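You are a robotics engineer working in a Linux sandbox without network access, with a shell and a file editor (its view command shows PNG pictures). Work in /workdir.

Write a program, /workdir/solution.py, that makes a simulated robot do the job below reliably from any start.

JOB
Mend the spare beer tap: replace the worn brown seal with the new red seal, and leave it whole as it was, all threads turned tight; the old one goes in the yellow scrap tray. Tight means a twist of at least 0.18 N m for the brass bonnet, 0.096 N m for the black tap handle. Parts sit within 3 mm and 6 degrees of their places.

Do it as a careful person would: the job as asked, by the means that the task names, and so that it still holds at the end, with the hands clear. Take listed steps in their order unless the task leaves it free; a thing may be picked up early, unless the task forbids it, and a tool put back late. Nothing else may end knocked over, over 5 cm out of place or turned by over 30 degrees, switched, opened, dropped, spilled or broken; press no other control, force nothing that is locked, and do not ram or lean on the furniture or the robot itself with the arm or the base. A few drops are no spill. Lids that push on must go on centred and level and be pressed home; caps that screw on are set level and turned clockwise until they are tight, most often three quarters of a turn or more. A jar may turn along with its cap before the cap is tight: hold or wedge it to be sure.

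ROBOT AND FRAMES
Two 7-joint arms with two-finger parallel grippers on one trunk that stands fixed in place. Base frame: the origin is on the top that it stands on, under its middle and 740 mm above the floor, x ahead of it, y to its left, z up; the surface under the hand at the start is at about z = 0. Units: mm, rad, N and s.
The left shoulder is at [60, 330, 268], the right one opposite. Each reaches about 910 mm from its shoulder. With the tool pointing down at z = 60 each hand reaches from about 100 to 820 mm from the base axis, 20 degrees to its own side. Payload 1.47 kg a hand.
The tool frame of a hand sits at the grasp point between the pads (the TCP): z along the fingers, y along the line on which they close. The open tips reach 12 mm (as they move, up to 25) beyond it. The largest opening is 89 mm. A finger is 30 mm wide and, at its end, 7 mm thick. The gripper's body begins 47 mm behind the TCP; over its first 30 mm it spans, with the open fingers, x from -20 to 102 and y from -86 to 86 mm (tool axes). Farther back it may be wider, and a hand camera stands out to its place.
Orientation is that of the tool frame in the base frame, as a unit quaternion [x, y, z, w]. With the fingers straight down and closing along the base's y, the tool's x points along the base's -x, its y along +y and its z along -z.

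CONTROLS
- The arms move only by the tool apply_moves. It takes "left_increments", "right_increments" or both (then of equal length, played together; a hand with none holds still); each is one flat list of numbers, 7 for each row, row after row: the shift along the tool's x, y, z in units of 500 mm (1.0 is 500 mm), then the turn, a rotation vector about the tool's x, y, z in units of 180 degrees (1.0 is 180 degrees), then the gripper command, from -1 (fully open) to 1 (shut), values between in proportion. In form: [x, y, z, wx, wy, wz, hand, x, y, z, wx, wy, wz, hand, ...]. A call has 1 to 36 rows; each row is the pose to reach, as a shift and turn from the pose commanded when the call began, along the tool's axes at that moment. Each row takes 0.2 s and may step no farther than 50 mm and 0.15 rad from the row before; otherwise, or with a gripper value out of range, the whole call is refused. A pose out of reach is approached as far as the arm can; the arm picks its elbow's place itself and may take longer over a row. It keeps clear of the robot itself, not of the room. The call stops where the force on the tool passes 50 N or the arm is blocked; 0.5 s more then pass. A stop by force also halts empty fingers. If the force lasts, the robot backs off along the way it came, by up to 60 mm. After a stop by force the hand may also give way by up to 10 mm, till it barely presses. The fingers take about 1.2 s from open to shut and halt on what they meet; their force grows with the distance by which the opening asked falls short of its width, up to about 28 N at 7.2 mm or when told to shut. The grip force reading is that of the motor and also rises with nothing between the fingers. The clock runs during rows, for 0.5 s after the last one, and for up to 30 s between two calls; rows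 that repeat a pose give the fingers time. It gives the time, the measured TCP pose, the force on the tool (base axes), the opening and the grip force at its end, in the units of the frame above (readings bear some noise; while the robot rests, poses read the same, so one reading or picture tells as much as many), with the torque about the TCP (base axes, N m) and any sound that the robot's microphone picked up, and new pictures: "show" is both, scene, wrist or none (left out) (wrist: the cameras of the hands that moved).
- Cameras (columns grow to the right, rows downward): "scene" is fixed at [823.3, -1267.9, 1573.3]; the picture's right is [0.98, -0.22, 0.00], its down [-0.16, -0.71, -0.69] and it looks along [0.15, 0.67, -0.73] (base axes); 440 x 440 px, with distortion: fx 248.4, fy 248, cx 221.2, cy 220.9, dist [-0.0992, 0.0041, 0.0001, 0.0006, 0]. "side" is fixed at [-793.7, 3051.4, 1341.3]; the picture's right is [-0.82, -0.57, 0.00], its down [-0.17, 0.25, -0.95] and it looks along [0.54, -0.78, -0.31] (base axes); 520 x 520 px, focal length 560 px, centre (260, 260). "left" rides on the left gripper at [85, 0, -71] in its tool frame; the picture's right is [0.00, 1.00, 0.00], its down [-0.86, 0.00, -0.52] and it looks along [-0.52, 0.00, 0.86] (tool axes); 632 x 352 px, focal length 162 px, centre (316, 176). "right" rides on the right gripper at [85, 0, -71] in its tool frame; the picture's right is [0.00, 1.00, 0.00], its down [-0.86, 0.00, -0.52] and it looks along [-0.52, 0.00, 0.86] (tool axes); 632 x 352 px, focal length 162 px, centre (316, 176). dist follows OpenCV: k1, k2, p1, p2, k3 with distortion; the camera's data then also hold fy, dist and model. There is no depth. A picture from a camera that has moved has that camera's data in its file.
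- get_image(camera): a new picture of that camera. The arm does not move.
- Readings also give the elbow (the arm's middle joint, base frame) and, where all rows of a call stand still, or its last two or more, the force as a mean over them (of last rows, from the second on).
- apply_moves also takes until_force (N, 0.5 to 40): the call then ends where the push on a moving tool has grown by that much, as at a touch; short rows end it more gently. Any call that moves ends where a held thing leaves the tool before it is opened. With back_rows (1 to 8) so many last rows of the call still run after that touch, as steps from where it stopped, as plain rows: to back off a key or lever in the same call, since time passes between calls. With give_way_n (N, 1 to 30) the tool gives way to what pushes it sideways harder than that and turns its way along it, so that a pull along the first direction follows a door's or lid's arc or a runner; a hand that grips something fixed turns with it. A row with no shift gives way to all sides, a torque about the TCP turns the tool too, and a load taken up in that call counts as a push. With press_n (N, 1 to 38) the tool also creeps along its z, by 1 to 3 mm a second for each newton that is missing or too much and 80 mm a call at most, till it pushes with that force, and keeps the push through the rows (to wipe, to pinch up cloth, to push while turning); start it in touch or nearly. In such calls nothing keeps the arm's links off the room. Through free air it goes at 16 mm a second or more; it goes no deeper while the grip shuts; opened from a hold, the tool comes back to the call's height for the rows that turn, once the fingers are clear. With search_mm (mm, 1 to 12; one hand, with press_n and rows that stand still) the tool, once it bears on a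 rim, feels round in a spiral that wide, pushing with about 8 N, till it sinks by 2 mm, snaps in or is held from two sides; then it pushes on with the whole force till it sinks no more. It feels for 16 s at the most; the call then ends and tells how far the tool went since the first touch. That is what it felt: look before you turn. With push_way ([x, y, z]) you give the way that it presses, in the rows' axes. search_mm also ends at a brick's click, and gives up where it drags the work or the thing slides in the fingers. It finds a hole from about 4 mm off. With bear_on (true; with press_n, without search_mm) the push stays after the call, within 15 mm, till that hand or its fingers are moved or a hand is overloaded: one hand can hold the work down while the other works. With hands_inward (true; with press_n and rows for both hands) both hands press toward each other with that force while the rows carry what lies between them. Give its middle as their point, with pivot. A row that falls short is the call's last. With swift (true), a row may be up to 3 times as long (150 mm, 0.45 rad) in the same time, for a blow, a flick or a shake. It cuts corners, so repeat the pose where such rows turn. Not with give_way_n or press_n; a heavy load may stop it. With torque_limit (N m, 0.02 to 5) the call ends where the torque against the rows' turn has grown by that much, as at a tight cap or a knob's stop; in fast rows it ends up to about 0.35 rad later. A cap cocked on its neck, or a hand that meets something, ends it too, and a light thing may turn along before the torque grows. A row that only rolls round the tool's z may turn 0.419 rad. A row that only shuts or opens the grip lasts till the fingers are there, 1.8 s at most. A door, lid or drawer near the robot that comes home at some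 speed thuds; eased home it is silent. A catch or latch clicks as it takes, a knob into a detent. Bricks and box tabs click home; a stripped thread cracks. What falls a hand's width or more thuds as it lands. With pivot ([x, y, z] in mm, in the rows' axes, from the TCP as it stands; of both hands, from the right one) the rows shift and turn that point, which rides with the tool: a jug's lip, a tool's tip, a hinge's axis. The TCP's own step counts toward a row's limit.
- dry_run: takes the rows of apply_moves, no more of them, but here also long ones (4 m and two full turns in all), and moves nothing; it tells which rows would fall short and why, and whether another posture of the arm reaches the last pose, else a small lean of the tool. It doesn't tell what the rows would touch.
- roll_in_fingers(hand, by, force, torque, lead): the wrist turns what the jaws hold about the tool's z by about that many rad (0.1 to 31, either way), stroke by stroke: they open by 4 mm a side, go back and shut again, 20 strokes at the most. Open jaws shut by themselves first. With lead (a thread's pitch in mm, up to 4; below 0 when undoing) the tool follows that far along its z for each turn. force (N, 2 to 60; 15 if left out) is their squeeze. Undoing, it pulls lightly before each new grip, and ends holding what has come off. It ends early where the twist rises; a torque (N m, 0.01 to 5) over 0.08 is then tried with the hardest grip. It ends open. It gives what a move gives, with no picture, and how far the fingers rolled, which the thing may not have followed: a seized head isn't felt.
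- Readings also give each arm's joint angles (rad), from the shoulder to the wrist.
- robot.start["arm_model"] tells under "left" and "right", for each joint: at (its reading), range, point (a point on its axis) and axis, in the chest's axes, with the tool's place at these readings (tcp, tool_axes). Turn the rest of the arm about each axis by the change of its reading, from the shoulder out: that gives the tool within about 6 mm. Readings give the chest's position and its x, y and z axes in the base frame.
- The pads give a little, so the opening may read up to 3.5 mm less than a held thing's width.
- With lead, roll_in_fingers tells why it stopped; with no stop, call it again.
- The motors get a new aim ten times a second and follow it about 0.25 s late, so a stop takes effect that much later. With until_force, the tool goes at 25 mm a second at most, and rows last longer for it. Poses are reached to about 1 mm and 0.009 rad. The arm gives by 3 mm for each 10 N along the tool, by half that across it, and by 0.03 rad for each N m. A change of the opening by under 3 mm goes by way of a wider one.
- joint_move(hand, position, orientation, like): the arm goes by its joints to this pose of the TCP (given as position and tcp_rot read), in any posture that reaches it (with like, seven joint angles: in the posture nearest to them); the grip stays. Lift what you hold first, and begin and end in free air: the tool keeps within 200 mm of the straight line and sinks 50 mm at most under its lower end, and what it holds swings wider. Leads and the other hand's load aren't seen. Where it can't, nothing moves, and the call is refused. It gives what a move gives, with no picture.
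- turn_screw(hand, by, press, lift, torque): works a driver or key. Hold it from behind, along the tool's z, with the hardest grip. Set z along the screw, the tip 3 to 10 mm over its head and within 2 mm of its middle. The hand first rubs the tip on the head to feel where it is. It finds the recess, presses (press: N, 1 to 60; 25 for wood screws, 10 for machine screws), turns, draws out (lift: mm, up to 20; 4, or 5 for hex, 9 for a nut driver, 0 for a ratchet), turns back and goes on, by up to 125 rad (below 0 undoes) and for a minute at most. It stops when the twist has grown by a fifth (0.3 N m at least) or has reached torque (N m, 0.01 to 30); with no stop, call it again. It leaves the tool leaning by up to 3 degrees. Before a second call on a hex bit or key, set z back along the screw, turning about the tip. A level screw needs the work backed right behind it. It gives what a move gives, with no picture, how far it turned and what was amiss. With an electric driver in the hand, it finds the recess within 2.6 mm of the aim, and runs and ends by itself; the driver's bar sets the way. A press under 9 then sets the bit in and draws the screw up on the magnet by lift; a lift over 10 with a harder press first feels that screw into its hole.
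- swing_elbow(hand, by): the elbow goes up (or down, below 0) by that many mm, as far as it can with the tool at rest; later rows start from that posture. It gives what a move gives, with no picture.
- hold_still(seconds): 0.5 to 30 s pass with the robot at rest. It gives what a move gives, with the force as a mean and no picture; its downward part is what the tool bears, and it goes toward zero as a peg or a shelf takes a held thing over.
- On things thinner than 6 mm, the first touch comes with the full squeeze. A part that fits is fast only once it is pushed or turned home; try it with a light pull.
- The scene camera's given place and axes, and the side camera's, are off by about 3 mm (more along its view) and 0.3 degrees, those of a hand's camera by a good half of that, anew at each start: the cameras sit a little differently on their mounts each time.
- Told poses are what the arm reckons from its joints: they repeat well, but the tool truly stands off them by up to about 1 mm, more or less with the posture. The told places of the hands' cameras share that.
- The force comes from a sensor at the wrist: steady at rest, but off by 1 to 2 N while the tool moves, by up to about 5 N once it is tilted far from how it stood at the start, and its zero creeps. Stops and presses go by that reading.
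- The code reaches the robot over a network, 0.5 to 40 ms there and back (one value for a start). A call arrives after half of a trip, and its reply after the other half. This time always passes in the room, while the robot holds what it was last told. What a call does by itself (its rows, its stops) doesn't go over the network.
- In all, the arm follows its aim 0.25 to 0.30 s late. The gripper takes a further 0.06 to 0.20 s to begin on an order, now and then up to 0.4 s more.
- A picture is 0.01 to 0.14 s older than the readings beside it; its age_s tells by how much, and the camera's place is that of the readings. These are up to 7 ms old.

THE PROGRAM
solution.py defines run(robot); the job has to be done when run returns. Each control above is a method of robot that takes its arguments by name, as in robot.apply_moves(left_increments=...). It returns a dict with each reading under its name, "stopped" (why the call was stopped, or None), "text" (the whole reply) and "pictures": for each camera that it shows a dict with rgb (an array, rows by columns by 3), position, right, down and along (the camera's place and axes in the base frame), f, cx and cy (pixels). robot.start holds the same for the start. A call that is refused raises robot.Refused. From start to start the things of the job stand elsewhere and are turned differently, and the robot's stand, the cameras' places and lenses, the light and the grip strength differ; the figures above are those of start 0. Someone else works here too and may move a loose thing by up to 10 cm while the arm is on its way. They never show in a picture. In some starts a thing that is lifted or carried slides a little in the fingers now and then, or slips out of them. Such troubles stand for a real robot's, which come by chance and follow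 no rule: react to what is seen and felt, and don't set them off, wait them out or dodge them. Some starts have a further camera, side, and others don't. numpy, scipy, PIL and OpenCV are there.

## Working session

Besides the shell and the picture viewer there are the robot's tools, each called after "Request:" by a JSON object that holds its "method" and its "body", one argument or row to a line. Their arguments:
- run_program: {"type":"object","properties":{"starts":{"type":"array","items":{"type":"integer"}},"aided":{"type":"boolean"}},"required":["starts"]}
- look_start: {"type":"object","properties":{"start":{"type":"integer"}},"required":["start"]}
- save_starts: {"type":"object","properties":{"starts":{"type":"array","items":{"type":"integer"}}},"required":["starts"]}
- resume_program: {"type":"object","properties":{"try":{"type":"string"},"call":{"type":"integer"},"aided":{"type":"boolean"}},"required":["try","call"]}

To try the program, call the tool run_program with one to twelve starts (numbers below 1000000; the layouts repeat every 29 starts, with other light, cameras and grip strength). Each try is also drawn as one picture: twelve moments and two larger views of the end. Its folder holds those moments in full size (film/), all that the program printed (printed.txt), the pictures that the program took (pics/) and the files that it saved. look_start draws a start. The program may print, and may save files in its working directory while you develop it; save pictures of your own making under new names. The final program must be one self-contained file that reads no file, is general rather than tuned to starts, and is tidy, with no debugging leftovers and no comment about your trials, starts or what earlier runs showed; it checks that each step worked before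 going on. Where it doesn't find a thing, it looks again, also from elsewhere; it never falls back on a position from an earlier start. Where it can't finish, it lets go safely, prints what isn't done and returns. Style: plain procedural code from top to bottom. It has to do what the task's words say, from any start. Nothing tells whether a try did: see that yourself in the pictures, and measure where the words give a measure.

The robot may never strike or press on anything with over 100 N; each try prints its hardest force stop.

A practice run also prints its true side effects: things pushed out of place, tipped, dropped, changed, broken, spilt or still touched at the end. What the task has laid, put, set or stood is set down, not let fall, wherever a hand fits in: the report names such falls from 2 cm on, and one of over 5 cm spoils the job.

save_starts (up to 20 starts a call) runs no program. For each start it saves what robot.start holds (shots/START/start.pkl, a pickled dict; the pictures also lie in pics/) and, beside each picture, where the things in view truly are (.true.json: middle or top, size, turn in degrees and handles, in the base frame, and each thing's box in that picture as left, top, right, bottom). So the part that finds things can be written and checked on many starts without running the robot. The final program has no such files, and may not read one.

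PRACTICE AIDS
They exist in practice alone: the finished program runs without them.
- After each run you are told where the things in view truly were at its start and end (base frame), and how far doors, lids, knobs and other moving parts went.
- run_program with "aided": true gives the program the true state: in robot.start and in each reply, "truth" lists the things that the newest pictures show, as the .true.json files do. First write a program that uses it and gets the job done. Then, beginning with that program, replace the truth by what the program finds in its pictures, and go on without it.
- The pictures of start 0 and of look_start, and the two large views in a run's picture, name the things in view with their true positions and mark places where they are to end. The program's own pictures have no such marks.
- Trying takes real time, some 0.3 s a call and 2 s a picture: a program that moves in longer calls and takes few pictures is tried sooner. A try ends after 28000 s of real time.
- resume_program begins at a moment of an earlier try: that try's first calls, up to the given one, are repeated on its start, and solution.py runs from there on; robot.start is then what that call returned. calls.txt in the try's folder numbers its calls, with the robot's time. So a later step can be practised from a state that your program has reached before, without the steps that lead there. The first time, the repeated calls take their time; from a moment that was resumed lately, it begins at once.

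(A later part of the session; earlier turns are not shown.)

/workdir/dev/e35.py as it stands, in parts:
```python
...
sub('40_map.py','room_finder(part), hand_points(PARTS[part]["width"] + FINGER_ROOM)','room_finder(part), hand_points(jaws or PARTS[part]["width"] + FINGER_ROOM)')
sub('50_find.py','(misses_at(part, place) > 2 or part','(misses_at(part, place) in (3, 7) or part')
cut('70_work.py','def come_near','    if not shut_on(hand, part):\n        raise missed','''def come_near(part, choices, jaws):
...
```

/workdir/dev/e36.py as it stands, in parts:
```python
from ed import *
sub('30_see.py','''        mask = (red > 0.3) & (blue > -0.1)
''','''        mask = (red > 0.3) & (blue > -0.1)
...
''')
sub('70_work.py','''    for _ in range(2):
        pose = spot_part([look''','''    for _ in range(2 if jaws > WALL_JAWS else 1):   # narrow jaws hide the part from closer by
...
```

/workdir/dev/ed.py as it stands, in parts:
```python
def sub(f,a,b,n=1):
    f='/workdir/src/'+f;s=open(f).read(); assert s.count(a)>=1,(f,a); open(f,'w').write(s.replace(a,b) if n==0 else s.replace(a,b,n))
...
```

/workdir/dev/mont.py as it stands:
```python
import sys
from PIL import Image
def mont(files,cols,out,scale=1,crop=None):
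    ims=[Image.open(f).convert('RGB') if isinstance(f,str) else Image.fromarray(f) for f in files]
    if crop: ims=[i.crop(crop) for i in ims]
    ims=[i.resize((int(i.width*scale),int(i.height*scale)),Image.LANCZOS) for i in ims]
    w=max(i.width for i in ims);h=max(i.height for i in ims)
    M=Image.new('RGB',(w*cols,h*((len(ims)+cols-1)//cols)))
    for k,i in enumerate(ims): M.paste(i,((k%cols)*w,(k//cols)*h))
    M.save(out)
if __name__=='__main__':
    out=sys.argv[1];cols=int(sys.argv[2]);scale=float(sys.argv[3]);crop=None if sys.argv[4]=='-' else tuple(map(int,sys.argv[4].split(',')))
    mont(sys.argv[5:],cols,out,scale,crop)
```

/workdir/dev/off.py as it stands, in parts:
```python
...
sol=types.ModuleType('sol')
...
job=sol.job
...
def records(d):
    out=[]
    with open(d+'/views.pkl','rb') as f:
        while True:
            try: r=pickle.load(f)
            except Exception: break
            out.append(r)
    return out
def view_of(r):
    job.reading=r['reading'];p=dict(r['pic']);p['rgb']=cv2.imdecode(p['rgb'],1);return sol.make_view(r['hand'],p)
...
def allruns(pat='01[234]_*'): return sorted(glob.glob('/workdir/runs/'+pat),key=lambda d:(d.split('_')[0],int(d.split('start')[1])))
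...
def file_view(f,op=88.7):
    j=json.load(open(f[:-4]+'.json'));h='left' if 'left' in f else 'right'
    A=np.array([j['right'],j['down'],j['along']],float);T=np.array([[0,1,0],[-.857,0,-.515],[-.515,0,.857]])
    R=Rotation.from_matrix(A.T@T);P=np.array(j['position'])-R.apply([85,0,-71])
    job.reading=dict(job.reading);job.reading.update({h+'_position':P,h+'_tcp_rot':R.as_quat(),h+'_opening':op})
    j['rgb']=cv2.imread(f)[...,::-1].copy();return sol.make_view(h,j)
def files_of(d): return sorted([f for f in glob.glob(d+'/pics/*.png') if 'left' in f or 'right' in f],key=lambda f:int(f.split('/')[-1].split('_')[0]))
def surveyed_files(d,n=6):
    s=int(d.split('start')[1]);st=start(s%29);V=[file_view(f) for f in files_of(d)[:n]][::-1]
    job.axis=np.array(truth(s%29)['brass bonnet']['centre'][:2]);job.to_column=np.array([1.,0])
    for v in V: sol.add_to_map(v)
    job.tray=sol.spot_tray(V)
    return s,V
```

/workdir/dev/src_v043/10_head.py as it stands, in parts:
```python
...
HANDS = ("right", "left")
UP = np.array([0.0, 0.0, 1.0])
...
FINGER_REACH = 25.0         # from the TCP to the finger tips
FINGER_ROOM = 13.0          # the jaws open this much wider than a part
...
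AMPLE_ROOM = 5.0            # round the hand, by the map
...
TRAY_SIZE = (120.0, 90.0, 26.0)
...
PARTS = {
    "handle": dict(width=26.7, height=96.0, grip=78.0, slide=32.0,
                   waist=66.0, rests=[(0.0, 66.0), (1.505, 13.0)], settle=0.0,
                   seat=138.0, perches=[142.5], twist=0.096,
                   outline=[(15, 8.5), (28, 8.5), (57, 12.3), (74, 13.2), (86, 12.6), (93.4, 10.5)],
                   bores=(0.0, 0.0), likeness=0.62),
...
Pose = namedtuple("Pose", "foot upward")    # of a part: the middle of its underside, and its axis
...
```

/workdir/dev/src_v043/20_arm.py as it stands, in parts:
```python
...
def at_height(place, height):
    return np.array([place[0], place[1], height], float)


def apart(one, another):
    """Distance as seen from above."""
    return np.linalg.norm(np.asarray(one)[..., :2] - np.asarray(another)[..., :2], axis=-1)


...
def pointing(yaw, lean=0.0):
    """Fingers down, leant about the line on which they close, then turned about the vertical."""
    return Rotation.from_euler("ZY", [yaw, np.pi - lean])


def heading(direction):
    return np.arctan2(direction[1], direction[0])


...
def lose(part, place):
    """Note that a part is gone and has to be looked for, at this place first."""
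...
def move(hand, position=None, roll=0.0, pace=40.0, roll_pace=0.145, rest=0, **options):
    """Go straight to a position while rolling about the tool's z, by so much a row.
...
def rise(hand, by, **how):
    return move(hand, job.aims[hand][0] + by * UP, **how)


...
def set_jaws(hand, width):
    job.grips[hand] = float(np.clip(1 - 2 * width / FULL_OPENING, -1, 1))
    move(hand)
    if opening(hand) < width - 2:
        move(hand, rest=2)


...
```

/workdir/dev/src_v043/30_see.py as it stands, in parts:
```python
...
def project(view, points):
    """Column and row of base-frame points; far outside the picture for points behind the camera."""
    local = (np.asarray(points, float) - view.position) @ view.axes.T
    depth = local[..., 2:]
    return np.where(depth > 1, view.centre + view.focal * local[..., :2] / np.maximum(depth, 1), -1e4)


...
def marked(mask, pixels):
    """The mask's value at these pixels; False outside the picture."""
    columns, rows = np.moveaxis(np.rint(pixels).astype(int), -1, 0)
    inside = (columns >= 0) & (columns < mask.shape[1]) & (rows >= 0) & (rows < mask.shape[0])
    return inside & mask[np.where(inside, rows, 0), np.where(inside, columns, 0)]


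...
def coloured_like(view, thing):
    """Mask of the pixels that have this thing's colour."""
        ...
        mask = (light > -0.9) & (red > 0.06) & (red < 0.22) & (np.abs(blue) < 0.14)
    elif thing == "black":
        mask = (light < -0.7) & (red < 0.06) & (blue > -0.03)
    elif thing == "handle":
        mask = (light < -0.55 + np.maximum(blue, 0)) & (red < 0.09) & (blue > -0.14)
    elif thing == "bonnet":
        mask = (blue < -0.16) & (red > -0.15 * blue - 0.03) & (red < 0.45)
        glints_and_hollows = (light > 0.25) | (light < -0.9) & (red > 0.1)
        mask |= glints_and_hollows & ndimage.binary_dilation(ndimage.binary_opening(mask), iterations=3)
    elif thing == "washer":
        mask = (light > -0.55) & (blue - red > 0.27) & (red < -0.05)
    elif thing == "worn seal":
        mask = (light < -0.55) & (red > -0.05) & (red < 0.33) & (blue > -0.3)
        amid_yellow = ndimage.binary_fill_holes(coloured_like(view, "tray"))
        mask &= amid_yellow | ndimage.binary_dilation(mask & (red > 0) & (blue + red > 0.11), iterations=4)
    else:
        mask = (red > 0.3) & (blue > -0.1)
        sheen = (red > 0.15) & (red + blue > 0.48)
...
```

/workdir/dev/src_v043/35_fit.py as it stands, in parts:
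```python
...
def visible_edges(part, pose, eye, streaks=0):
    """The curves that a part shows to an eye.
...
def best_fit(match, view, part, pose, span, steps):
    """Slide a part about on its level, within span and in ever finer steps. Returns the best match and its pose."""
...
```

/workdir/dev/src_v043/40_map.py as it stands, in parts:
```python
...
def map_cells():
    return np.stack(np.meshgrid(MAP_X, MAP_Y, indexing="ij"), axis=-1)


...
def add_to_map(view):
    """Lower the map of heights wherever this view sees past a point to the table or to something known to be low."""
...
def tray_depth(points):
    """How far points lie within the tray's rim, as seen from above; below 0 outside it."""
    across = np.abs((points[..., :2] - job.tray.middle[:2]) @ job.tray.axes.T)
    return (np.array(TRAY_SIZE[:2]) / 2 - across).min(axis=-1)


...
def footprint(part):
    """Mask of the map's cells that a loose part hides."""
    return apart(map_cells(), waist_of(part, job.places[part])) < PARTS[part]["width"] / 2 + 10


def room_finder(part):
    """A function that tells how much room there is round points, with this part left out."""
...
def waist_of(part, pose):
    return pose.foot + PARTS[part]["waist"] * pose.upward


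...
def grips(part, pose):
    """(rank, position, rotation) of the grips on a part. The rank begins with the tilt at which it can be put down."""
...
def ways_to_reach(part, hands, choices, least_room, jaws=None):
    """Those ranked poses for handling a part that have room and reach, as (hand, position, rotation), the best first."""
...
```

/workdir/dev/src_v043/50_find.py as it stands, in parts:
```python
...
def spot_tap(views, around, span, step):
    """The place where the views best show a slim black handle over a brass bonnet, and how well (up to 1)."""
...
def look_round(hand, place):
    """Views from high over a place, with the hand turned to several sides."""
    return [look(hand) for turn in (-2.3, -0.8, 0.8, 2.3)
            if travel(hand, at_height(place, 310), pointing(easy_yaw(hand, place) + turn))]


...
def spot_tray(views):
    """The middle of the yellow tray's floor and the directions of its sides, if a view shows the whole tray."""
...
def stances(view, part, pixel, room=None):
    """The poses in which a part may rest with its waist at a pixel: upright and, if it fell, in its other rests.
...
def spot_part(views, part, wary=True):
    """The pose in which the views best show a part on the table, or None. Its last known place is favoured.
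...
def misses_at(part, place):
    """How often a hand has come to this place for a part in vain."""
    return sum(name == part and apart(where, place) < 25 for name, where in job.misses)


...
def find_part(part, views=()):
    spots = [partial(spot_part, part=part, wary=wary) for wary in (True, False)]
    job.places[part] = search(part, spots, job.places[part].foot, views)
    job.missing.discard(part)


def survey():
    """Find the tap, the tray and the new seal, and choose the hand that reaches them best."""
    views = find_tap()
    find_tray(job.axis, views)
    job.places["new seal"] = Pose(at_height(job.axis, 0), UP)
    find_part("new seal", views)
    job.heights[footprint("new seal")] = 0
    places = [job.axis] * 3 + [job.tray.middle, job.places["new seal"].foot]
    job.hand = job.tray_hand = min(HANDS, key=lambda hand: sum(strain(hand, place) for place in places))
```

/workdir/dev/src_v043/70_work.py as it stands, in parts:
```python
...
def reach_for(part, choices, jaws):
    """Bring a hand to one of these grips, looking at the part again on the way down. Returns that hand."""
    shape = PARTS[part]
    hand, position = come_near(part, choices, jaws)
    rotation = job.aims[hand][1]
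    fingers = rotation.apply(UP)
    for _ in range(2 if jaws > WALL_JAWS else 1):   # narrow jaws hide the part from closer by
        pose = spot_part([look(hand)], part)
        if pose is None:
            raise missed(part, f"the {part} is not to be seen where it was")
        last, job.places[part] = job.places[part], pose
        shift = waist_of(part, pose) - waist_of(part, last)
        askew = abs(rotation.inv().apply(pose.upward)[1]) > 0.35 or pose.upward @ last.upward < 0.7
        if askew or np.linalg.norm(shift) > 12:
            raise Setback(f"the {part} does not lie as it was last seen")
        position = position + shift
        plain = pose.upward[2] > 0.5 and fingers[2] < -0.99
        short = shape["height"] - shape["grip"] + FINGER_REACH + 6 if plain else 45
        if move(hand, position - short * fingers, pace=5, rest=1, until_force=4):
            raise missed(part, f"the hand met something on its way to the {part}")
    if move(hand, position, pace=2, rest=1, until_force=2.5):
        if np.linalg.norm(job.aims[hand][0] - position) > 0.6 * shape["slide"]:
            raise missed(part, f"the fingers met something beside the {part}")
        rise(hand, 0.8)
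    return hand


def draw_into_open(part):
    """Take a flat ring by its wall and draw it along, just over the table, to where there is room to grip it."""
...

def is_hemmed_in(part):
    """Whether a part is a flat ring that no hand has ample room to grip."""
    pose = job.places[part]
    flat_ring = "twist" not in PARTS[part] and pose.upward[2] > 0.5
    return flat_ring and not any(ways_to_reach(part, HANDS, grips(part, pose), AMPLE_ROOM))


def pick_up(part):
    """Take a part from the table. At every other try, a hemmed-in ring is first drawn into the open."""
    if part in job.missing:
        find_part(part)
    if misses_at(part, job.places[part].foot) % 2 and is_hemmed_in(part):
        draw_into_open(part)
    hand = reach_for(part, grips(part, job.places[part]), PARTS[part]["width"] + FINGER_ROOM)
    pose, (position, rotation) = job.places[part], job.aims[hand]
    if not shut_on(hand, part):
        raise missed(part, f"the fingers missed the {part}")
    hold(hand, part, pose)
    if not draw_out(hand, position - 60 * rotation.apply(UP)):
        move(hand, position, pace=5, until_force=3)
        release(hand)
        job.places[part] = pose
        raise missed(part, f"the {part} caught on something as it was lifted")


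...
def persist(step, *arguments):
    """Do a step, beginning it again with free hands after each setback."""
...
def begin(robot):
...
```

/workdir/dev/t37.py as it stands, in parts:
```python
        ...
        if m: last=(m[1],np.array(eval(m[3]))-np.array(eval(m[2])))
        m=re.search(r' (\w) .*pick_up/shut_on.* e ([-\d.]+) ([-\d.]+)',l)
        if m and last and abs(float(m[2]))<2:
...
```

View /workdir/view/t54.png

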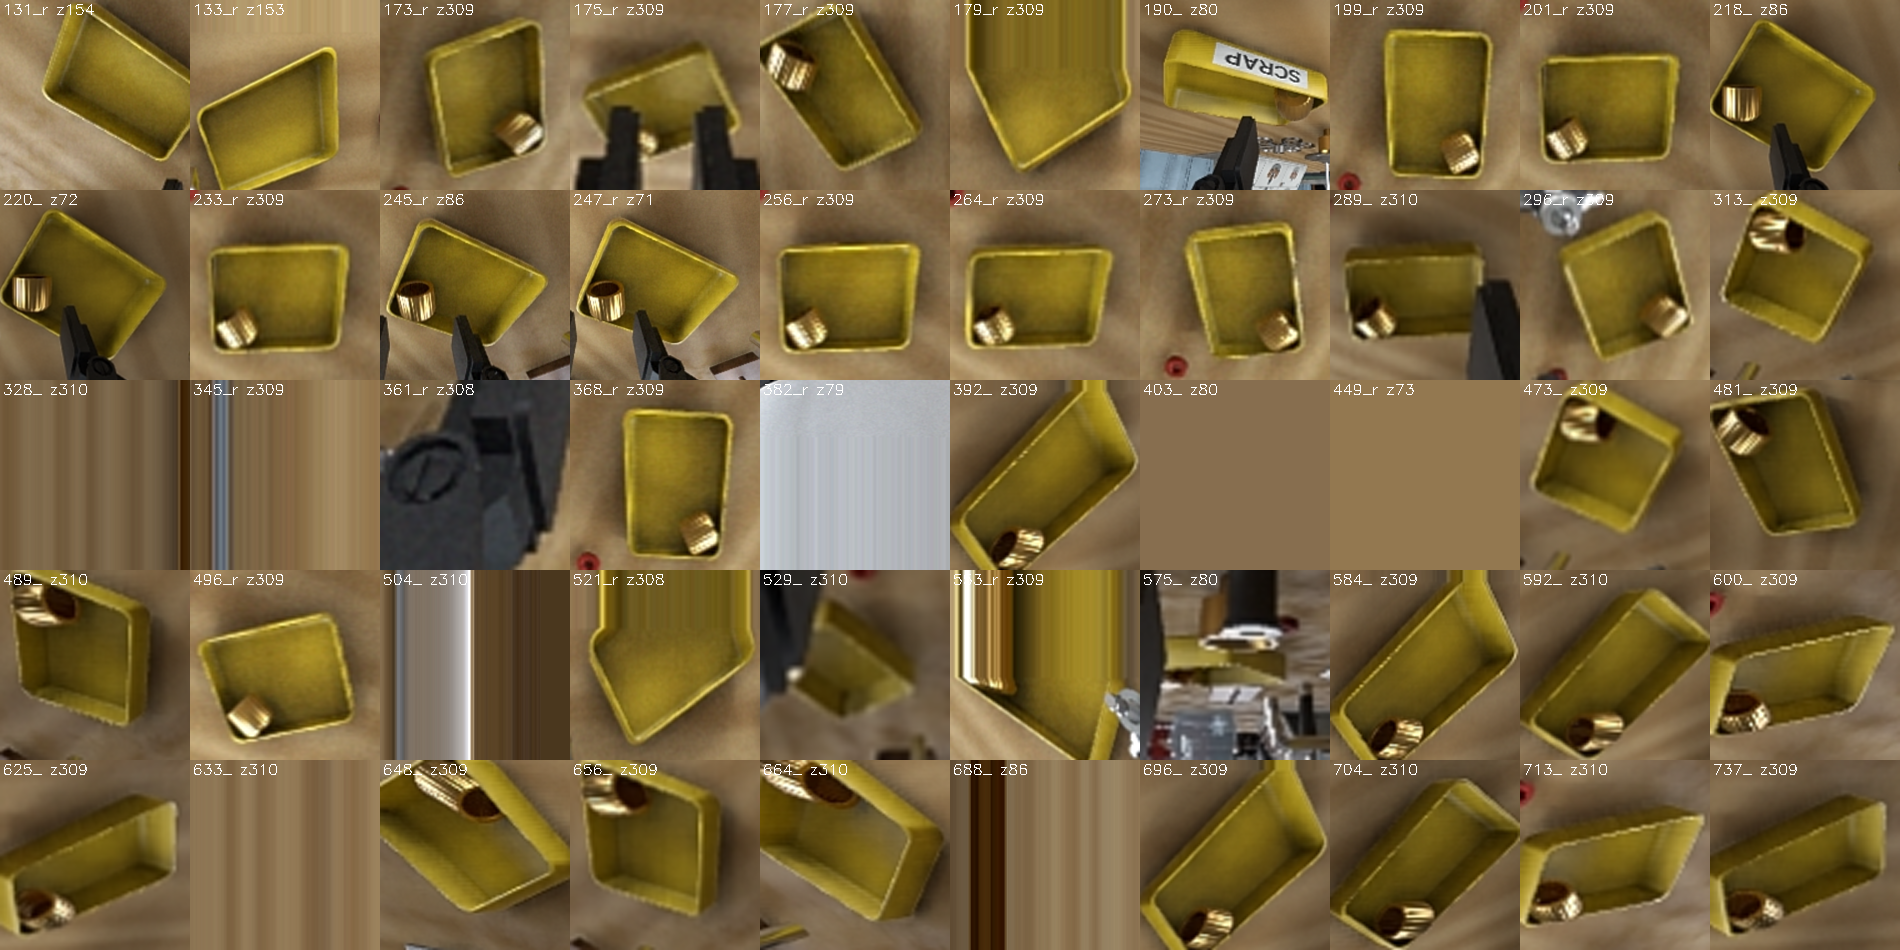

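```bash
cd /workdir/dev; cat res120.py; sed -n 140,160p ../runs/045_start201/calls.txt | tr '\n' ';'; cat > t55.py <<'E'
from off import *
d='/workdir/runs/045_start201'
s,V=surveyed_files(d)
F={int(f.split('/')[-1].split('_')[0]):f for f in files_of(d)}
job.dropped.add('bonnet');job.on_tap={'washer','worn seal'}
ims=[]
for group in [(173,175,177,179),(199,201,203,205),(218,),(220,),(231,233,235),(245,),(247,),(256,258,260),(264,266,268),(368,370)]:
    W=[file_view(F[n],46) for n in group if n in F]
    t=sol.spot_tray(W)
    if len(sys.argv)>1 and t: job.tray=t
    if len(group)>1: job.missing.add('bonnet');job.sightings.clear()
    else: job.missing.clear()
    job.places['bonnet']=sol.Pose(np.array([195,105,4.]),sol.UP)
    p=sol.spot_part(W,'bonnet')
    print(group,t and (t.middle,round(np.degrees(sol.heading(t.axes[0])))),None if p is None else (sol.waist_of('bonnet',p),p.upward,[round(float(sol.best_fit(sol.colour_match,v,'bonnet',p,12,(2,.7))[0]),2) for v in W]))
    v=W[0];c=np.array([195,105,20.]);n=int(80*v.focal[0]/((c-v.position)@v.axes[2]));c=tuple(np.rint(sol.project(v,c))+.5*(1-n%2))
    a=cv2.getRectSubPix(v.rgb[...,::-1].copy(),(n,n),c);m,t=[cv2.getRectSubPix(sol.coloured_like(v,k).astype(np.uint8)*255,(n,n),c) for k in('bonnet','tray')]
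    a=cv2.resize(a,(160,160),interpolation=cv2.INTER_CUBIC)
    if p is not None:
        for cu in sol.visible_edges('bonnet',p,v.position):
            for q in ((sol.project(v,cu)-c)*160/n+79.5)[::2]: cv2.circle(a,tuple(np.rint(q).astype(int).tolist()),0,(255,255,0),-1)
    ims.append(np.vstack([a,cv2.resize(np.dstack([m,t,m]),(160,160),interpolation=0)]))
cv2.imwrite('/workdir/view/t55.png',np.hstack(ims))
E
python3 t55.py; python3 t55.py 1
```

```text
def run(robot):
    begin(robot)
    A=measured('right')[0][1]>-150
    job.axis=np.array([280.,-10] if A else [330.,-410]);job.to_column=np.array([1.,0]);job.hand=job.tray_hand='right';job.on_tap=set();job.aside.add('left')
    others={'washer':(440,130),'bonnet':(340,150),'handle':(300,-150),'new seal':(278,55)} if A else {'washer':(350,-690),'bonnet':(570,-311),'handle':(350,-550),'new seal':(214,-336)}
    job.ways_out['right']=lead_in(*job.aims['right'])+40*job.aims['right'][1].apply(UP)
    job.camera_shifts={'right':np.array([3.52,-1.83,-3.6] if A else [-.68,.67,-2.6]),'left':np.array([1.37,1.17,-1.42] if A else [0.,0,0])}
    views=look_round('right',job.axis)
    for v in views: add_to_map(v)
    find_tray(job.axis,views)
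    for k,v in others.items():
        job.places[k]=Pose(at_height(v,0),UP);job.heights[footprint(k)]=0
    job.missing.add('new seal')
    persist(carry,'new seal',put_on)
    persist(clear_hands)
140 269.0 s apply_moves;141 272.8 s joint_move;142 272.8 s get_image;143 275.3 s joint_move;144 275.3 s get_image;145 277.9 s joint_move;146 277.9 s get_image;147 280.3 s joint_move;148 280.3 s get_image;149 284.1 s apply_moves;150 286.3 s joint_move;151 288.4 s joint_move;152 290.6 s joint_move;153 293.0 s joint_move;154 293.0 s dry_run;155 294.6 s apply_moves;156 297.1 s apply_moves;157 299.0 s apply_moves;158 299.0 s get_image;159 300.3 s apply_moves;160 302.2 s apply_moves;(173, 175, 177, 179) (array([234.31,  89.18,   4.  ]), 121) (array([190.58, 103.55,  16.5 ]), array([-0.5 , -0.87,  0.  ]), [0.72, 0.35, 0.73, 0.0])
(199, 201, 203, 205) (array([227.78,  89.18,   4.  ]), 118) (array([187.04, 109.59,  16.5 ]), array([-0.5 , -0.87,  0.  ]), [0.62, 0.53, 0.57])
(218,) None (array([188.65, 107.22,  16.5 ]), array([-0.5 , -0.87,  0.  ]), [0.8])
(220,) None (array([188.4 , 107.69,  16.5 ]), array([-0.5 , -0.87,  0.  ]), [0.82])
(231, 233, 235) (array([227.89,  89.88,   4.  ]), 119) (array([191.3 , 103.49,  16.5 ]), array([-0.61, -0.79,  0.  ]), [0.6, 0.53, 0.6])
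(245,) None (array([188.37, 103.36,  16.5 ]), array([-0.5 , -0.87,  0.  ]), [0.69])
(247,) None (array([188.47, 103.16,  16.5 ]), array([-0.5 , -0.87,  0.  ]), [0.77])
(256, 258, 260) (array([228.81,  84.93,   4.  ]), 117) (array([194.91, 110.16,  16.5 ]), array([-0.5 , -0.87,  0.  ]), [0.47, 0.59, 0.76])
(264, 266, 268) (array([227.69,  87.99,   4.  ]), 117) None
(368, 370) (array([228.19,  90.33,   4.  ]), 118) None
(173, 175, 177, 179) (array([234.31,  89.18,   4.  ]), 121) (array([192.72, 104.63,  20.5 ]), array([0.26, 0.97, 0.  ]), [0.63, 0.28, 0.66, 0.0])
(199, 201, 203, 205) (array([227.78,  89.18,   4.  ]), 118) (array([187.26, 106.1 ,  20.5 ]), array([-0.61, -0.79,  0.  ]), [0.54, 0.6, 0.68])
(218,) None (array([188.7 , 108.06,  20.5 ]), array([-0.5 , -0.87,  0.  ]), [0.86])
(220,) None (array([188.96, 108.13,  20.5 ]), array([-0.5 , -0.87,  0.  ]), [0.92])
(231, 233, 235) (array([227.89,  89.88,   4.  ]), 119) (array([190.71, 104.58,  20.5 ]), array([-0.61, -0.79,  0.  ]), [0.61, 0.58, 0.6])
(245,) None (array([190.33, 106.07,  20.5 ]), array([-0.5 , -0.87,  0.  ]), [0.78])
(247,) None (array([190.22, 105.94,  20.5 ]), array([-0.5 , -0.87,  0.  ]), [0.79])
(256, 258, 260) (array([228.81,  84.93,   4.  ]), 117) (array([190.21, 111.8 ,  20.5 ]), array([-0.5 , -0.87,  0.  ]), [0.48, 0.57, 0.74])
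(264, 266, 268) (array([227.69,  87.99,   4.  ]), 117) None
(368, 370) (array([228.19,  90.33,   4.  ]), 118) None
```

View /workdir/view/t55.png

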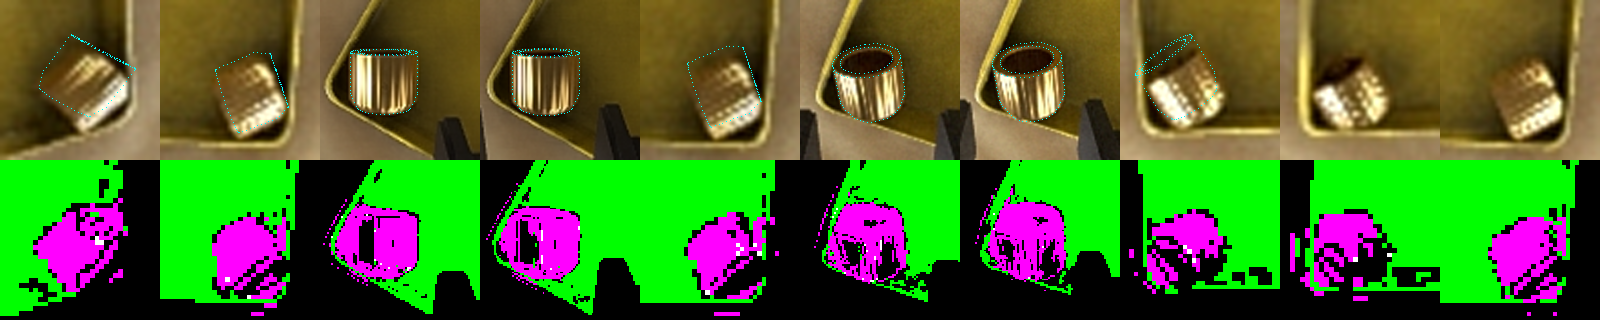

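```bash
cd /workdir/dev; nproc; cat > t56.py <<'E'
from off import *
from multiprocessing import Pool
from scipy import ndimage as N
def variant(v,k):
    light,red,blue=v.light,v.red,v.blue
    mask = (blue < -0.16) & (red > -0.15 * blue - 0.03) & (red < 0.45)
    g = (light > 0.25) | (light < -0.9) & (red > 0.1)
    base=mask| g & N.binary_dilation(N.binary_opening(mask), iterations=3)
    if k==0: m=base
    if k==1: m=N.binary_closing(base)
    if k==2: m=N.binary_closing(base,iterations=2)
    if k==3: m=N.binary_closing(mask| g & N.binary_dilation(N.binary_opening(mask), iterations=5))
    v.masks['bonnet']=m&v.free
def score(v,c):
    px=sol.project(v,np.array(c,float))
    if not sol.marked(v.free,px): return 0
    return max(sol.best_fit(sol.colour_match,v,'bonnet',p,6,(2,.7))[0] for p in list(sol.stances(v,'bonnet',px))[::1])
def one(d):
    try: s,V=surveyed_files(d)
    except Exception as e: return d,[],[]
    if job.tray is None: return d,[],[]
    job.dropped.add('bonnet');job.missing.add('bonnet')
    T=[]
    if '201' in d:
        F={int(f.split('/')[-1].split('_')[0]):f for f in files_of(d)}
        job.tray.middle[:2]=228,88
        G=[([file_view(F[n],46) for n in g if n in F],(189,106,20)) for g in [(173,175,177,179),(199,201,203,205),(231,233,235),(256,258,260),(264,266,268),(368,370)]]
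    elif glob.glob(d+'/views.pkl'):
        R=[r for r in records(d) if r['part']=='bonnet' and 'look_round' in r['names'] and 'bonnet' in r['truth'] and r['truth']['bonnet']['centre'][2]<30][:4]
        G=[([view_of(r) for r in R],R[-1]['truth']['bonnet']['centre'])] if R else []
    else: G=[]
    for W,c in G:
        row=[]
        for k in range(4):
            for v in W: variant(v,k)
            row.append(max(score(v,c) for v in W))
        T.append(row)
    Fa=[]
    if '/04' in d:
      for k in range(4):
        for v in V: variant(v,k)
        job.places['bonnet']=sol.Pose(sol.at_height(job.axis,0),sol.UP)
        p=sol.spot_part(V[:4],'bonnet');Fa.append(None if p is None else np.round(sol.waist_of('bonnet',p)[:2]-job.axis).tolist())
    return d,T,Fa
with Pool(8) as P: R=P.map(one,allruns('02[0-9]_*')+allruns('031_*')+allruns('041_*')+allruns('045_*'),1)
A=[]
for d,T,Fa in R:
    for t in T:
        A.append(t)
        if min(t)<.85: print(d.split('/')[-1],np.round(t,2))
    if any(Fa): print('FALSE',d.split('/')[-1],Fa)
print(len(A),np.mean(A,0))
E
time python3 t56.py
```

```text
2
045_start201 [0.74 0.83 0.81 0.92]
045_start201 [0.75 0.83 0.91 0.93]
045_start201 [0.74 0.75 0.76 0.89]
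045_start201 [0.82 0.83 0.85 0.84]
045_start201 [0.69 0.7  0.67 0.71]
045_start201 [0.69 0.78 0.77 0.86]
13 [0.87 0.9  0.91 0.93]
real	1m27.171s
user	2m22.020s
sys	0m3.884s
```

```bash
cd /workdir/dev; cat > t57.py <<'E'
# close views of the bonnet and the tap's spotting
from off import *
from multiprocessing import Pool
def one(d):
    s,V=surveyed_files(d);out=[]
    g,sc=sol.spot_tap(V[:4],job.axis,(45,45),1)
    for r in records(d):
        if r['part']=='bonnet' and 'look_round' not in r['names'] and ('reach_for' in r['names'] or 'check_standing' in r['names'] or 'pick_up' in r['names']) and 'bonnet' in r['truth'] and 'bonnet' in r['places']:
            job.camera_shifts[r['hand']]=r['shift'];v=view_of(r);t=r['truth']['bonnet']
            job.places['bonnet']=sol.Pose(r['places']['bonnet'],r['ups']['bonnet']);job.dropped={'bonnet'} if t['tilt']>10 else set();job.sightings.clear()
            p=sol.spot_part([v],'bonnet')
            out.append((99,0) if p is None else (float(sol.apart(p.foot+13.7*p.upward,t['centre'])),sol.best_fit(sol.colour_match,v,'bonnet',p,4,(2,.7))[0]))
    return out,(sol.apart(g,job.axis),sc)
with Pool(2) as P: R=P.map(one,allruns('031_*')+allruns('041_*'),1)
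E=np.array(sum([r[0] for r in R],[]));T=np.array([r[1] for r in R])
print(len(E),np.percentile(E[:,0],[50,90,100]),np.percentile(E[:,1],[0,10,50]),T.max(0),T.min(0))
E
python3 t57.py; python3 - <<'E'
from ed import *
import inspect;print(inspect.getsource(sub))
E
```

```text
85 [0.72 1.92 2.28] [0.84 1.   1.  ] [2.45 0.97] [0.17 0.81]
def sub(f,a,b,n=1):
    f='/workdir/src/'+f;s=open(f).read(); assert s.count(a)>=1,(f,a); open(f,'w').write(s.replace(a,b) if n==0 else s.replace(a,b,n))
```

```bash
cd /workdir/dev; cat > e37.py <<'E'
from ed import *
sub('30_see.py','''        mask |= glints_and_hollows & ndimage.binary_dilation(ndimage.binary_opening(mask), iterations=3)
''','''        mask |= glints_and_hollows & ndimage.binary_dilation(ndimage.binary_opening(mask), iterations=5)
        mask = ndimage.binary_closing(mask)
''')
sub('50_find.py','''    job.heights[footprint("new seal")] = 0
''','''    job.heights[footprint("new seal") | (tray_depth(map_cells()) > -8)] = 0
''')
sub('70_work.py','''def pick_up(part):
    """Take a part from the table. At every other try, a hemmed-in ring is first drawn into the open."""
    if part in job.missing:
        find_part(part)
    if misses_at(part, job.places[part].foot) % 2 and is_hemmed_in(part):
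        draw_into_open(part)
''','''def draw_from_rim(part):
    """Pinch a part that lies by the tray's wall just over the rim, and move it to the tray's middle."""
    pose, width = job.places[part], PARTS[part]["width"]
    choices = [(0, at_height(position, TRAY_SIZE[2] + FINGER_REACH + 0.5), rotation)
               for _, position, rotation in grips(part, pose) if rotation.apply(UP)[2] < -0.99]
    hand = reach_for(part, choices, width + FINGER_ROOM)
    set_jaws(hand, width - 9)
    rise(hand, 3, pace=1)
    move(hand, at_height(job.tray.middle, job.aims[hand][0][2]), pace=3, until_force=4)
    rise(hand, -4, pace=0.7, until_force=1.5)
    set_jaws(hand, width + FINGER_ROOM)
    lose(part, job.tray.middle)
    find_part(part)


def pick_up(part):
    """Take a part from the table. At every other try, one that is hard to get at is first drawn into the open."""
    if part in job.missing:
        job.tray = spot_tray(look_round(job.hand, job.tray.middle)) or job.tray
        find_part(part)
    place = waist_of(part, job.places[part])
    if misses_at(part, place) % 2 == 0:
        if part == "bonnet" and 0 < tray_depth(place) < 30:
            draw_from_rim(part)
    elif is_hemmed_in(part):
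        draw_into_open(part)
''')
E
python3 e37.py; python3 t57.py
cat > res201.py <<'E'

def run(robot):
    begin(robot)
    job.axis=np.array([330.,-10]);job.to_column=np.array([1.,0]);job.hand=job.tray_hand='right';job.on_tap={'washer','worn seal'};job.aside.add('left')
    job.camera_shifts={'right':np.array(SHIFT_R),'left':np.array(SHIFT_L)}
    views=look_round('right',job.axis)
    for v in views: add_to_map(v)
    job.tray=SimpleNamespace(middle=np.array([268.1,71.5,4]),axes=np.array([[-0.21,0.98],[-0.98,-0.21]]))
    for k,v in {'handle':(350,-149),'new seal':(268,199)}.items():
        job.places[k]=Pose(at_height(v,0),UP);job.heights[footprint(k)]=0
    lose('bonnet',job.axis+[0,30])
    persist(carry,'bonnet',stand_on_table)
    persist(clear_hands)
E
cat > t58.py <<'E'
# camera shifts as the run found them, from its pictures
from off import *
from scipy import optimize
d='/workdir/runs/045_start201'
s,V=surveyed_files(d);F=files_of(d)
pose=sol.Pose(sol.at_height(job.axis,100.8),sol.UP);UP=sol.UP
for h in sol.HANDS:
    W=[file_view(f,60) for f in F[6:20] if h in f][-6:]
    E,e=[0.1*np.eye(3,5)],[np.zeros(3)]
    for view in W:
        ray=pose.foot+22*UP-view.position
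        E.append(np.c_[(np.outer(ray/ray[2],UP)-np.eye(3))[:2]@view.tool[1].as_matrix(),np.eye(2)]);e.append(sol.best_fit(sol.edge_match,view,'bonnet',pose,8,(.5,.1))[1].foot[:2]-job.axis)
    E,e=np.concatenate(E),np.concatenate(e)
    f=optimize.least_squares(lambda g:E@g-e,np.zeros(5),loss='soft_l1',f_scale=.3)
    print(f"SHIFT_{h[0].upper()}={np.round(f.x[:3],2).tolist()} #",[int(v.tool[0][2]) for v in W],np.median(abs(f.fun)))
E
python3 t58.py | tee -a res201.py; ./mk.sh dev dev/res201.py
```

```text
85 [0.72 1.93 2.29] [0.92 1.   1.  ] [2.45 0.98] [0.16 0.81]
SHIFT_R=[2.73, -1.32, -2.75] # [214, 214, 213, 154, 154, 153] 0.2725006250661347
SHIFT_L=[0.99, 1.56, -2.25] # [215, 215, 215, 155, 154, 154] 0.1562337503942095
1656 solution.py
```

Request:
{"method": "resume_program", "body": {
  "try": "045_start201",
  "call": 140,
  "aided": true
}}

```text
start 201: the program ran to its end; ended at 1193 s after 556 calls; force stops 0; side effects: none; picture: runs/046_start201/film.png
truly, at the start (base frame, mm): new red seal middle [268.0, 199.0, 4.0], turned -101.0 degrees; brass bonnet middle [330.0, -10.0, 114.0], turned -90.0 degrees; black tap handle middle [330.0, -10.0, 186.0], turned -90.0 degrees; scrap tray top [266.0, 70.0, 4.0], turned -77.0 degrees; beer tap leaflet middle [606.0, -221.0, 133.0], turned -89.0 degrees
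truly, at the end (base frame, mm): new red seal middle [268.0, 199.0, 4.0], turned -101.0 degrees; white lever washer middle [330.0, -10.0, 120.0], turned -90.0 degrees; brass bonnet middle [425.0, 137.0, 14.0], turned 135.0 degrees; black tap handle middle [350.0, -149.0, 48.0], turned 168.0 degrees; worn brown seal middle [330.0, -10.0, 112.0], turned -90.0 degrees; scrap tray top [279.0, 65.0, 4.0], turned -60.0 degrees; blue salt shaker middle [230.0, 705.0, 32.0], turned -90.0 degrees; clear globe middle [230.0, -610.0, 46.0], turned -90.0 degrees; red vendor lid middle [230.0, -785.0, 16.0], turned -90.0 degrees; black gasket middle [40.0, -785.0, 4.0], turned -90.0 degrees; boiled egg middle [388.0, 796.0, 35.0], turned -90.0 degrees; pulp egg flat middle [320.0, 830.0, 9.0], turned -90.0 degrees; peanut vendor leaflet middle [459.0, -700.0, 133.0], turned -90.0 degrees; silver top ring middle [40.0, -610.0, 6.0], turned -90.0 degrees
Trying again: stopped in row 4 (right hand): the held thing left the tool; the commanded pose is now the measured one.
Trying again: stopped in row 4 (left hand): the held thing left the tool; the commanded pose is now the measured one.
Trying again: stopped in row 6 (left hand): the held thing left the tool; the commanded pose is now the measured one.
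Trying again: stopped in row 3 (right hand): the held thing left the tool; the commanded pose is now the measured one.
Trying again: the fingers met something beside the bonnet.
Trying again: the bonnet is not to be seen where it was.
Trying again: stopped in row 7 (right hand): the held thing left the tool; the commanded pose is now the measured one.
Trying again: the bonnet does not lie as it was last seen.
Trying again: the fingers met something beside the bonnet.
Trying again: the fingers met something beside the bonnet.
Trying again: stopped in row 4 (right hand): the held thing left the tool; the commanded pose is now the measured one.
Trying again: stopped in row 3 (left hand): the held thing left the tool; the commanded pose is now the measured one.
Trying again: the fingers met something beside the bonnet.
Trying again: the fingers met something beside the bonnet.
Trying again: the bonnet does not stand upright yet.
```

```bash
cd /workdir; grep -n -B7 "#####" runs/046_start201/trace.txt | grep -v "^--" | sed 's/bonnet://; s/draw_from_rim/dfr/; s/pick_up\///g' | cut -c1-170 | head -58
```

```text
37-   SPOT bonnet (array([189.21, 107.01,  20.5 ]), array([-0.5 , -0.87,  0.  ])) true ([189.0, 107.0, 21.0], 90)
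38-34 322.5 r dfr/reach_for [188.7, 106.7, 96.7] e 0.2 -120.1 F [-0.3, -0.2, 0.1] Mz 0.01 op 45.9 0.0  
39-35 327.8 r dfr/reach_for [188.9, 106.9, 51.5] e 0.2 -120.1 F [0.0, -0.2, -0.2] Mz 0.01 op 45.9 0.0  
40-36 329.2 r dfr/set_jaws [188.9, 107.0, 51.6] e 0.2 -120.1 F [-0.1, 0.0, 0.2] Mz 0.01 op 29.2 12.8  
41-37 330.8 r dfr [188.9, 107.0, 54.8] e 0.2 -120.1 F [-0.6, -0.1, 1.2] Mz 0.01 op 24.8 2.0  
42-38 332.1 r dfr [194.9, 103.9, 55.5] e 0.1 -120.0 F [-0.2, -0.2, 0.1] Mz 0.0 op 35.6 1.6 stopped in row 4 (right hand): the held thing left the tool; the commanded pose
43-39 333.6 r dfr [194.7, 104.1, 55.5] e 0.1 -120.0 F [-0.1, -0.3, 0.3] Mz 0.0 op 24.0 0.1  
44:##### Trying again: stopped in row 4 (right hand): the held thing left the tool; the commanded pose is now the measured one.
61-   SPOT bonnet (array([195.36, 104.91,  20.5 ]), array([-0.5 , -0.87,  0.  ])) true ([195.0, 105.0, 20.0], 90)
62-55 358.8 l dfr/reach_for [195.1, 104.6, 96.7] e -0.1 60.3 F [0.5, 0.2, 0.5] Mz 0.01 op 45.9 0.0  
63-56 364.1 l dfr/reach_for [195.5, 103.9, 51.6] e -0.1 60.3 F [0.3, 0.4, 0.5] Mz 0.0 op 45.9 0.1  
64-57 365.2 l dfr/set_jaws [195.4, 105.1, 52.1] e -0.1 60.3 F [0.4, 0.7, 2.1] Mz -0.01 op 27.3 8.4  
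65-58 366.4 l dfr [195.2, 104.9, 54.1] e -0.1 60.3 F [0.5, 0.4, 1.0] Mz 0.0 op 25.1 2.6  
66-59 367.7 l dfr [201.8, 101.4, 55.4] e -0.1 60.3 F [1.0, 0.3, 0.8] Mz 0.01 op 24.0 0.8 stopped in row 4 (left hand): the held thing left the tool; the commanded pose is
67-60 369.2 l dfr [201.7, 101.4, 55.4] e -0.1 60.3 F [0.7, 0.2, 1.0] Mz 0.0 op 24.0 0.2  
68:##### Trying again: stopped in row 4 (left hand): the held thing left the tool; the commanded pose is now the measured one.
81-   SPOT bonnet (array([201.72, 101.61,  20.5 ]), array([-0.5 , -0.87,  0.  ])) true ([201.0, 101.0, 20.0], 90)
82-72 384.2 l dfr/reach_for [201.3, 100.4, 96.2] e -0.1 60.2 F [0.2, 0.3, 0.5] Mz 0.01 op 45.9 0.0  
83-73 389.5 l dfr/reach_for [201.6, 101.2, 51.5] e -0.1 60.2 F [0.4, 0.3, 0.4] Mz 0.0 op 45.9 0.0  
84-74 390.9 l dfr/set_jaws [201.6, 101.1, 52.0] e -0.1 60.2 F [0.2, 0.7, 2.3] Mz 0.01 op 27.3 7.7  
85-75 392.0 l dfr [201.7, 101.0, 54.0] e -0.1 60.2 F [0.1, 0.3, 1.1] Mz 0.0 op 25.1 2.9  
86-76 393.5 l dfr [211.1, 96.7, 55.2] e -0.1 60.2 F [0.9, 0.7, 0.9] Mz 0.0 op 24.0 0.1 stopped in row 6 (left hand): the held thing left the tool; the commanded pose is n
87-77 395.1 l dfr [211.0, 96.7, 55.2] e -0.1 60.2 F [0.6, 0.3, 1.0] Mz 0.0 op 24.0 0.1  
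88:##### Trying again: stopped in row 6 (left hand): the held thing left the tool; the commanded pose is now the measured one.
105-   SPOT bonnet (array([210.69,  97.01,  20.5 ]), array([-0.5 , -0.87,  0.  ])) true ([210.0, 97.0, 20.0], 90)
106-93 420.6 r dfr/reach_for [210.8, 96.8, 96.5] e -0.2 -120.1 F [0.3, -0.4, 0.1] Mz 0.0 op 45.6 0.1  
107-94 425.9 r dfr/reach_for [210.6, 96.3, 51.6] e -0.2 -120.0 F [0.4, -0.6, 0.0] Mz 0.01 op 45.6 0.1  
108-95 427.0 r dfr/set_jaws [210.6, 96.8, 52.7] e -0.1 -120.0 F [-0.1, -1.0, 2.2] Mz 0.01 op 27.3 8.2  
109-96 428.1 r dfr [210.5, 96.7, 54.9] e -0.1 -120.0 F [0.1, 0.0, 0.6] Mz 0.0 op 24.8 2.9  
110-97 429.2 r dfr [213.7, 94.5, 55.7] e -0.2 -120.1 F [0.3, -1.1, 1.3] Mz 0.0 op 24.0 1.0 stopped in row 3 (right hand): the held thing left the tool; the commanded pose
111-98 430.8 r dfr [213.6, 94.9, 55.7] e -0.2 -120.0 F [0.2, -1.2, 0.6] Mz 0.01 op 24.0 0.4  
112:##### Trying again: stopped in row 3 (right hand): the held thing left the tool; the commanded pose is now the measured one.
125-111 PIC l reach_for/look true [214.0, 95.0, 20.0] yaw 150.0 tilt 90 in tool [ 0.9 -4.3 78.8]
126-   SPOT bonnet (array([214.55,  95.77,  20.5 ]), array([-0.5 , -0.87,  0.  ])) true ([214.0, 95.0, 20.0], 90)
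127-112 454.2 l reach_for [233.0, 127.7, 72.1] e 34.3 59.9 F [0.1, 0.4, 1.0] Mz 0.02 op 45.9 0.0  
128-113 PIC l reach_for/look true [214.0, 95.0, 20.0] yaw 150.0 tilt 90 in tool [ 1.9 -0.1 64.4]
129-   SPOT bonnet (array([215.15,  95.78,  20.5 ]), array([-0.5 , -0.87,  0.  ])) true ([214.0, 95.0, 20.0], 90)
130-114 456.0 l reach_for [233.9, 127.9, 72.1] e 34.3 59.9 F [0.1, 0.2, 1.0] Mz 0.01 op 45.9 0.0  
131-115 460.4 l reach_for [223.7, 111.6, 43.7] e 34.3 59.9 F [0.1, 0.3, 0.8] Mz 0.02 op 45.9 0.0 TOUCH 
132:##### Trying again: the fingers met something beside the bonnet.
157-138 499.2 r travel/swing_to/joint_move [178.5, 27.2, 290.1] e -43.2 60.1 F [-1.6, -0.4, 2.7] Mz -0.13 op 45.6 0.0  
158-139 DRY come_near/approach/in_reach every row is in reach
159-140 500.7 r reach_for/come_near/approach [177.6, 27.8, 149.9] e -42.9 60.0 F [-1.7, -0.1, 3.0] Mz -0.15 op 45.6 0.1  
160-141 504.8 r reach_for/come_near/approach [177.4, 27.6, 100.3] e -42.8 60.1 F [-1.9, 0.0, 2.8] Mz -0.17 op 45.6 0.0  
161-142 506.8 r reach_for/come_near/approach [187.8, 44.9, 77.8] e -42.9 60.0 F [-1.8, -0.4, 2.7] Mz -0.14 op 45.6 0.1  
162-143 PIC r reach_for/look true [216.0, 92.0, 21.0] yaw 151.0 tilt 90 in tool [-1.6 -1.1 79. ]
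163-   SPOT bonnet None true ([216.0, 92.0, 21.0], 90)
164:##### Trying again: the bonnet is not to be seen where it was.
196-   SPOT bonnet (array([215.73,  91.78,  20.5 ]), array([-0.5 , -0.87,  0.  ])) true ([216.0, 92.0, 21.0], 90)
197-172 552.2 r dfr/reach_for [215.2, 91.6, 96.9] e -0.2 -119.9 F [0.5, 0.0, -0.1] Mz 0.01 op 45.6 0.0  
198-173 557.5 r dfr/reach_for [215.8, 91.5, 51.7] e -0.2 -119.9 F [0.8, -0.2, -0.3] Mz 0.0 op 45.6 0.0  
199-174 558.6 r dfr/set_jaws [215.7, 91.9, 52.7] e 0.0 -119.9 F [-0.3, 0.3, 2.1] Mz 0.02 op 27.3 8.4  
200-175 559.8 r dfr [216.0, 90.9, 55.0] e -0.1 -119.9 F [0.8, 0.2, 0.9] Mz 0.0 op 24.3 2.3  
201-176 561.7 r dfr [230.9, 85.0, 55.4] e -0.1 -120.0 F [1.1, -0.3, 0.8] Mz 0.01 op 24.0 1.6 stopped in row 7 (right hand): the held thing left the tool; the commanded po
202-177 563.2 r dfr [230.1, 85.7, 55.5] e -0.1 -119.9 F [0.2, -0.5, 0.7] Mz 0.0 op 24.0 0.3  
203:##### Trying again: stopped in row 7 (right hand): the held thing left the tool; the commanded pose is now the measured one.
210-184 576.5 l travel/swing_to/joint_move [215.1, 90.7, 289.9] e -0.1 59.8 F [0.6, 0.4, 0.1] Mz 0.0 op 45.9 0.0  
211-185 DRY come_near/approach/in_reach every row is in reach
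```

```bash
cd /workdir/dev; cat > e38.py <<'E'
from ed import *
p='/workdir/src/70_work.py';s=open(p).read()
a=s.index('def is_hemmed_in(part):');b=s.index('    hand = reach_for(part, grips(part, job.places[part])')
s=s[:a]+'''def roll_into_open(part):
    """Roll a part that lies on its side a little way under the finger tips, toward where there is more room."""
    room, waist, across = room_finder(part), waist_of(part, job.places[part]), np.cross(job.places[part].upward, UP)
    way = max(across, -across, key=lambda way: room(at_height(waist, 8) + np.linspace(15 * way, 50 * way, 8)).min())
    position = waist - 12 * way + (PARTS[part]["width"] / 2 + FINGER_REACH + 3) * UP
    hand = reach_for(part, [(0, position, pointing(heading(way) + turn)) for turn in (0, np.pi)], 1.0)
    rise(hand, -7, pace=0.7, until_force=4)
    move(hand, job.aims[hand][0] + 46 * way, pace=3, until_force=8)
    rise(hand, 5, pace=1)
    job.places[part] = Pose(job.places[part].foot + 23 * way, job.places[part].upward)


def pick_up(part):
    """Take a part from the table. At every other try, one that is hemmed in is first brought into the open."""
    if part in job.missing:
        job.tray = spot_tray(look_round(job.hand, job.tray.middle)) or job.tray
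        find_part(part)
    pose = job.places[part]
    if misses_at(part, waist_of(part, pose)) % 2 and not any(ways_to_reach(part, HANDS, grips(part, pose), AMPLE_ROOM)):
        if abs(pose.upward[2]) < 0.5:
            roll_into_open(part)
        elif "twist" not in PARTS[part]:
            draw_into_open(part)
'''+s[b:]
open(p,'w').write(s)
sub('70_work.py','''        askew = abs(rotation.inv().apply(pose.upward)[1]) > 0.35 or pose.upward @ last.upward < 0.7
        if askew or np.linalg.norm(shift) > 12:
''','''        if pose.upward @ last.upward < 0.93 or np.linalg.norm(shift) > 12:
''')
E
python3 e38.py; ./mk.sh dev dev/res201.py
```

```text
1645 solution.py
```

Request:
{"method": "resume_program", "body": {
  "try": "045_start201",
  "call": 140,
  "aided": true
}}

```text
start 201: the program ran to its end; ended at 618 s after 198 calls; force stops 0; side effects: none; picture: runs/047_start201/film.png
truly, at the start (base frame, mm): new red seal middle [268.0, 199.0, 4.0], turned -101.0 degrees; brass bonnet middle [330.0, -10.0, 114.0], turned -90.0 degrees; black tap handle middle [330.0, -10.0, 186.0], turned -90.0 degrees; scrap tray top [266.0, 70.0, 4.0], turned -77.0 degrees; beer tap leaflet middle [606.0, -221.0, 133.0], turned -89.0 degrees
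truly, at the end (base frame, mm): new red seal middle [268.0, 199.0, 4.0], turned -101.0 degrees; white lever washer middle [330.0, -10.0, 120.0], turned -90.0 degrees; brass bonnet middle [396.0, 148.0, 14.0], turned -150.0 degrees; black tap handle middle [350.0, -149.0, 48.0], turned 168.0 degrees; worn brown seal middle [330.0, -10.0, 112.0], turned -90.0 degrees; scrap tray top [228.0, 89.0, 4.0], turned -61.0 degrees; blue salt shaker middle [230.0, 705.0, 32.0], turned -90.0 degrees; clear globe middle [230.0, -610.0, 46.0], turned -90.0 degrees; red vendor lid middle [230.0, -785.0, 16.0], turned -90.0 degrees; black gasket middle [40.0, -785.0, 4.0], turned -90.0 degrees; boiled egg middle [388.0, 796.0, 35.0], turned -90.0 degrees; peanut vendor leaflet middle [459.0, -700.0, 133.0], turned -90.0 degrees; silver top ring middle [40.0, -610.0, 6.0], turned -90.0 degrees; pulp egg flat middle [320.0, 830.0, 9.0], turned -90.0 degrees
Trying again: the fingers met something beside the bonnet.
Trying again: the bonnet does not lie as it was last seen.
Trying again: the bonnet does not lie as it was last seen.
Trying again: the bonnet does not stand upright yet.
```

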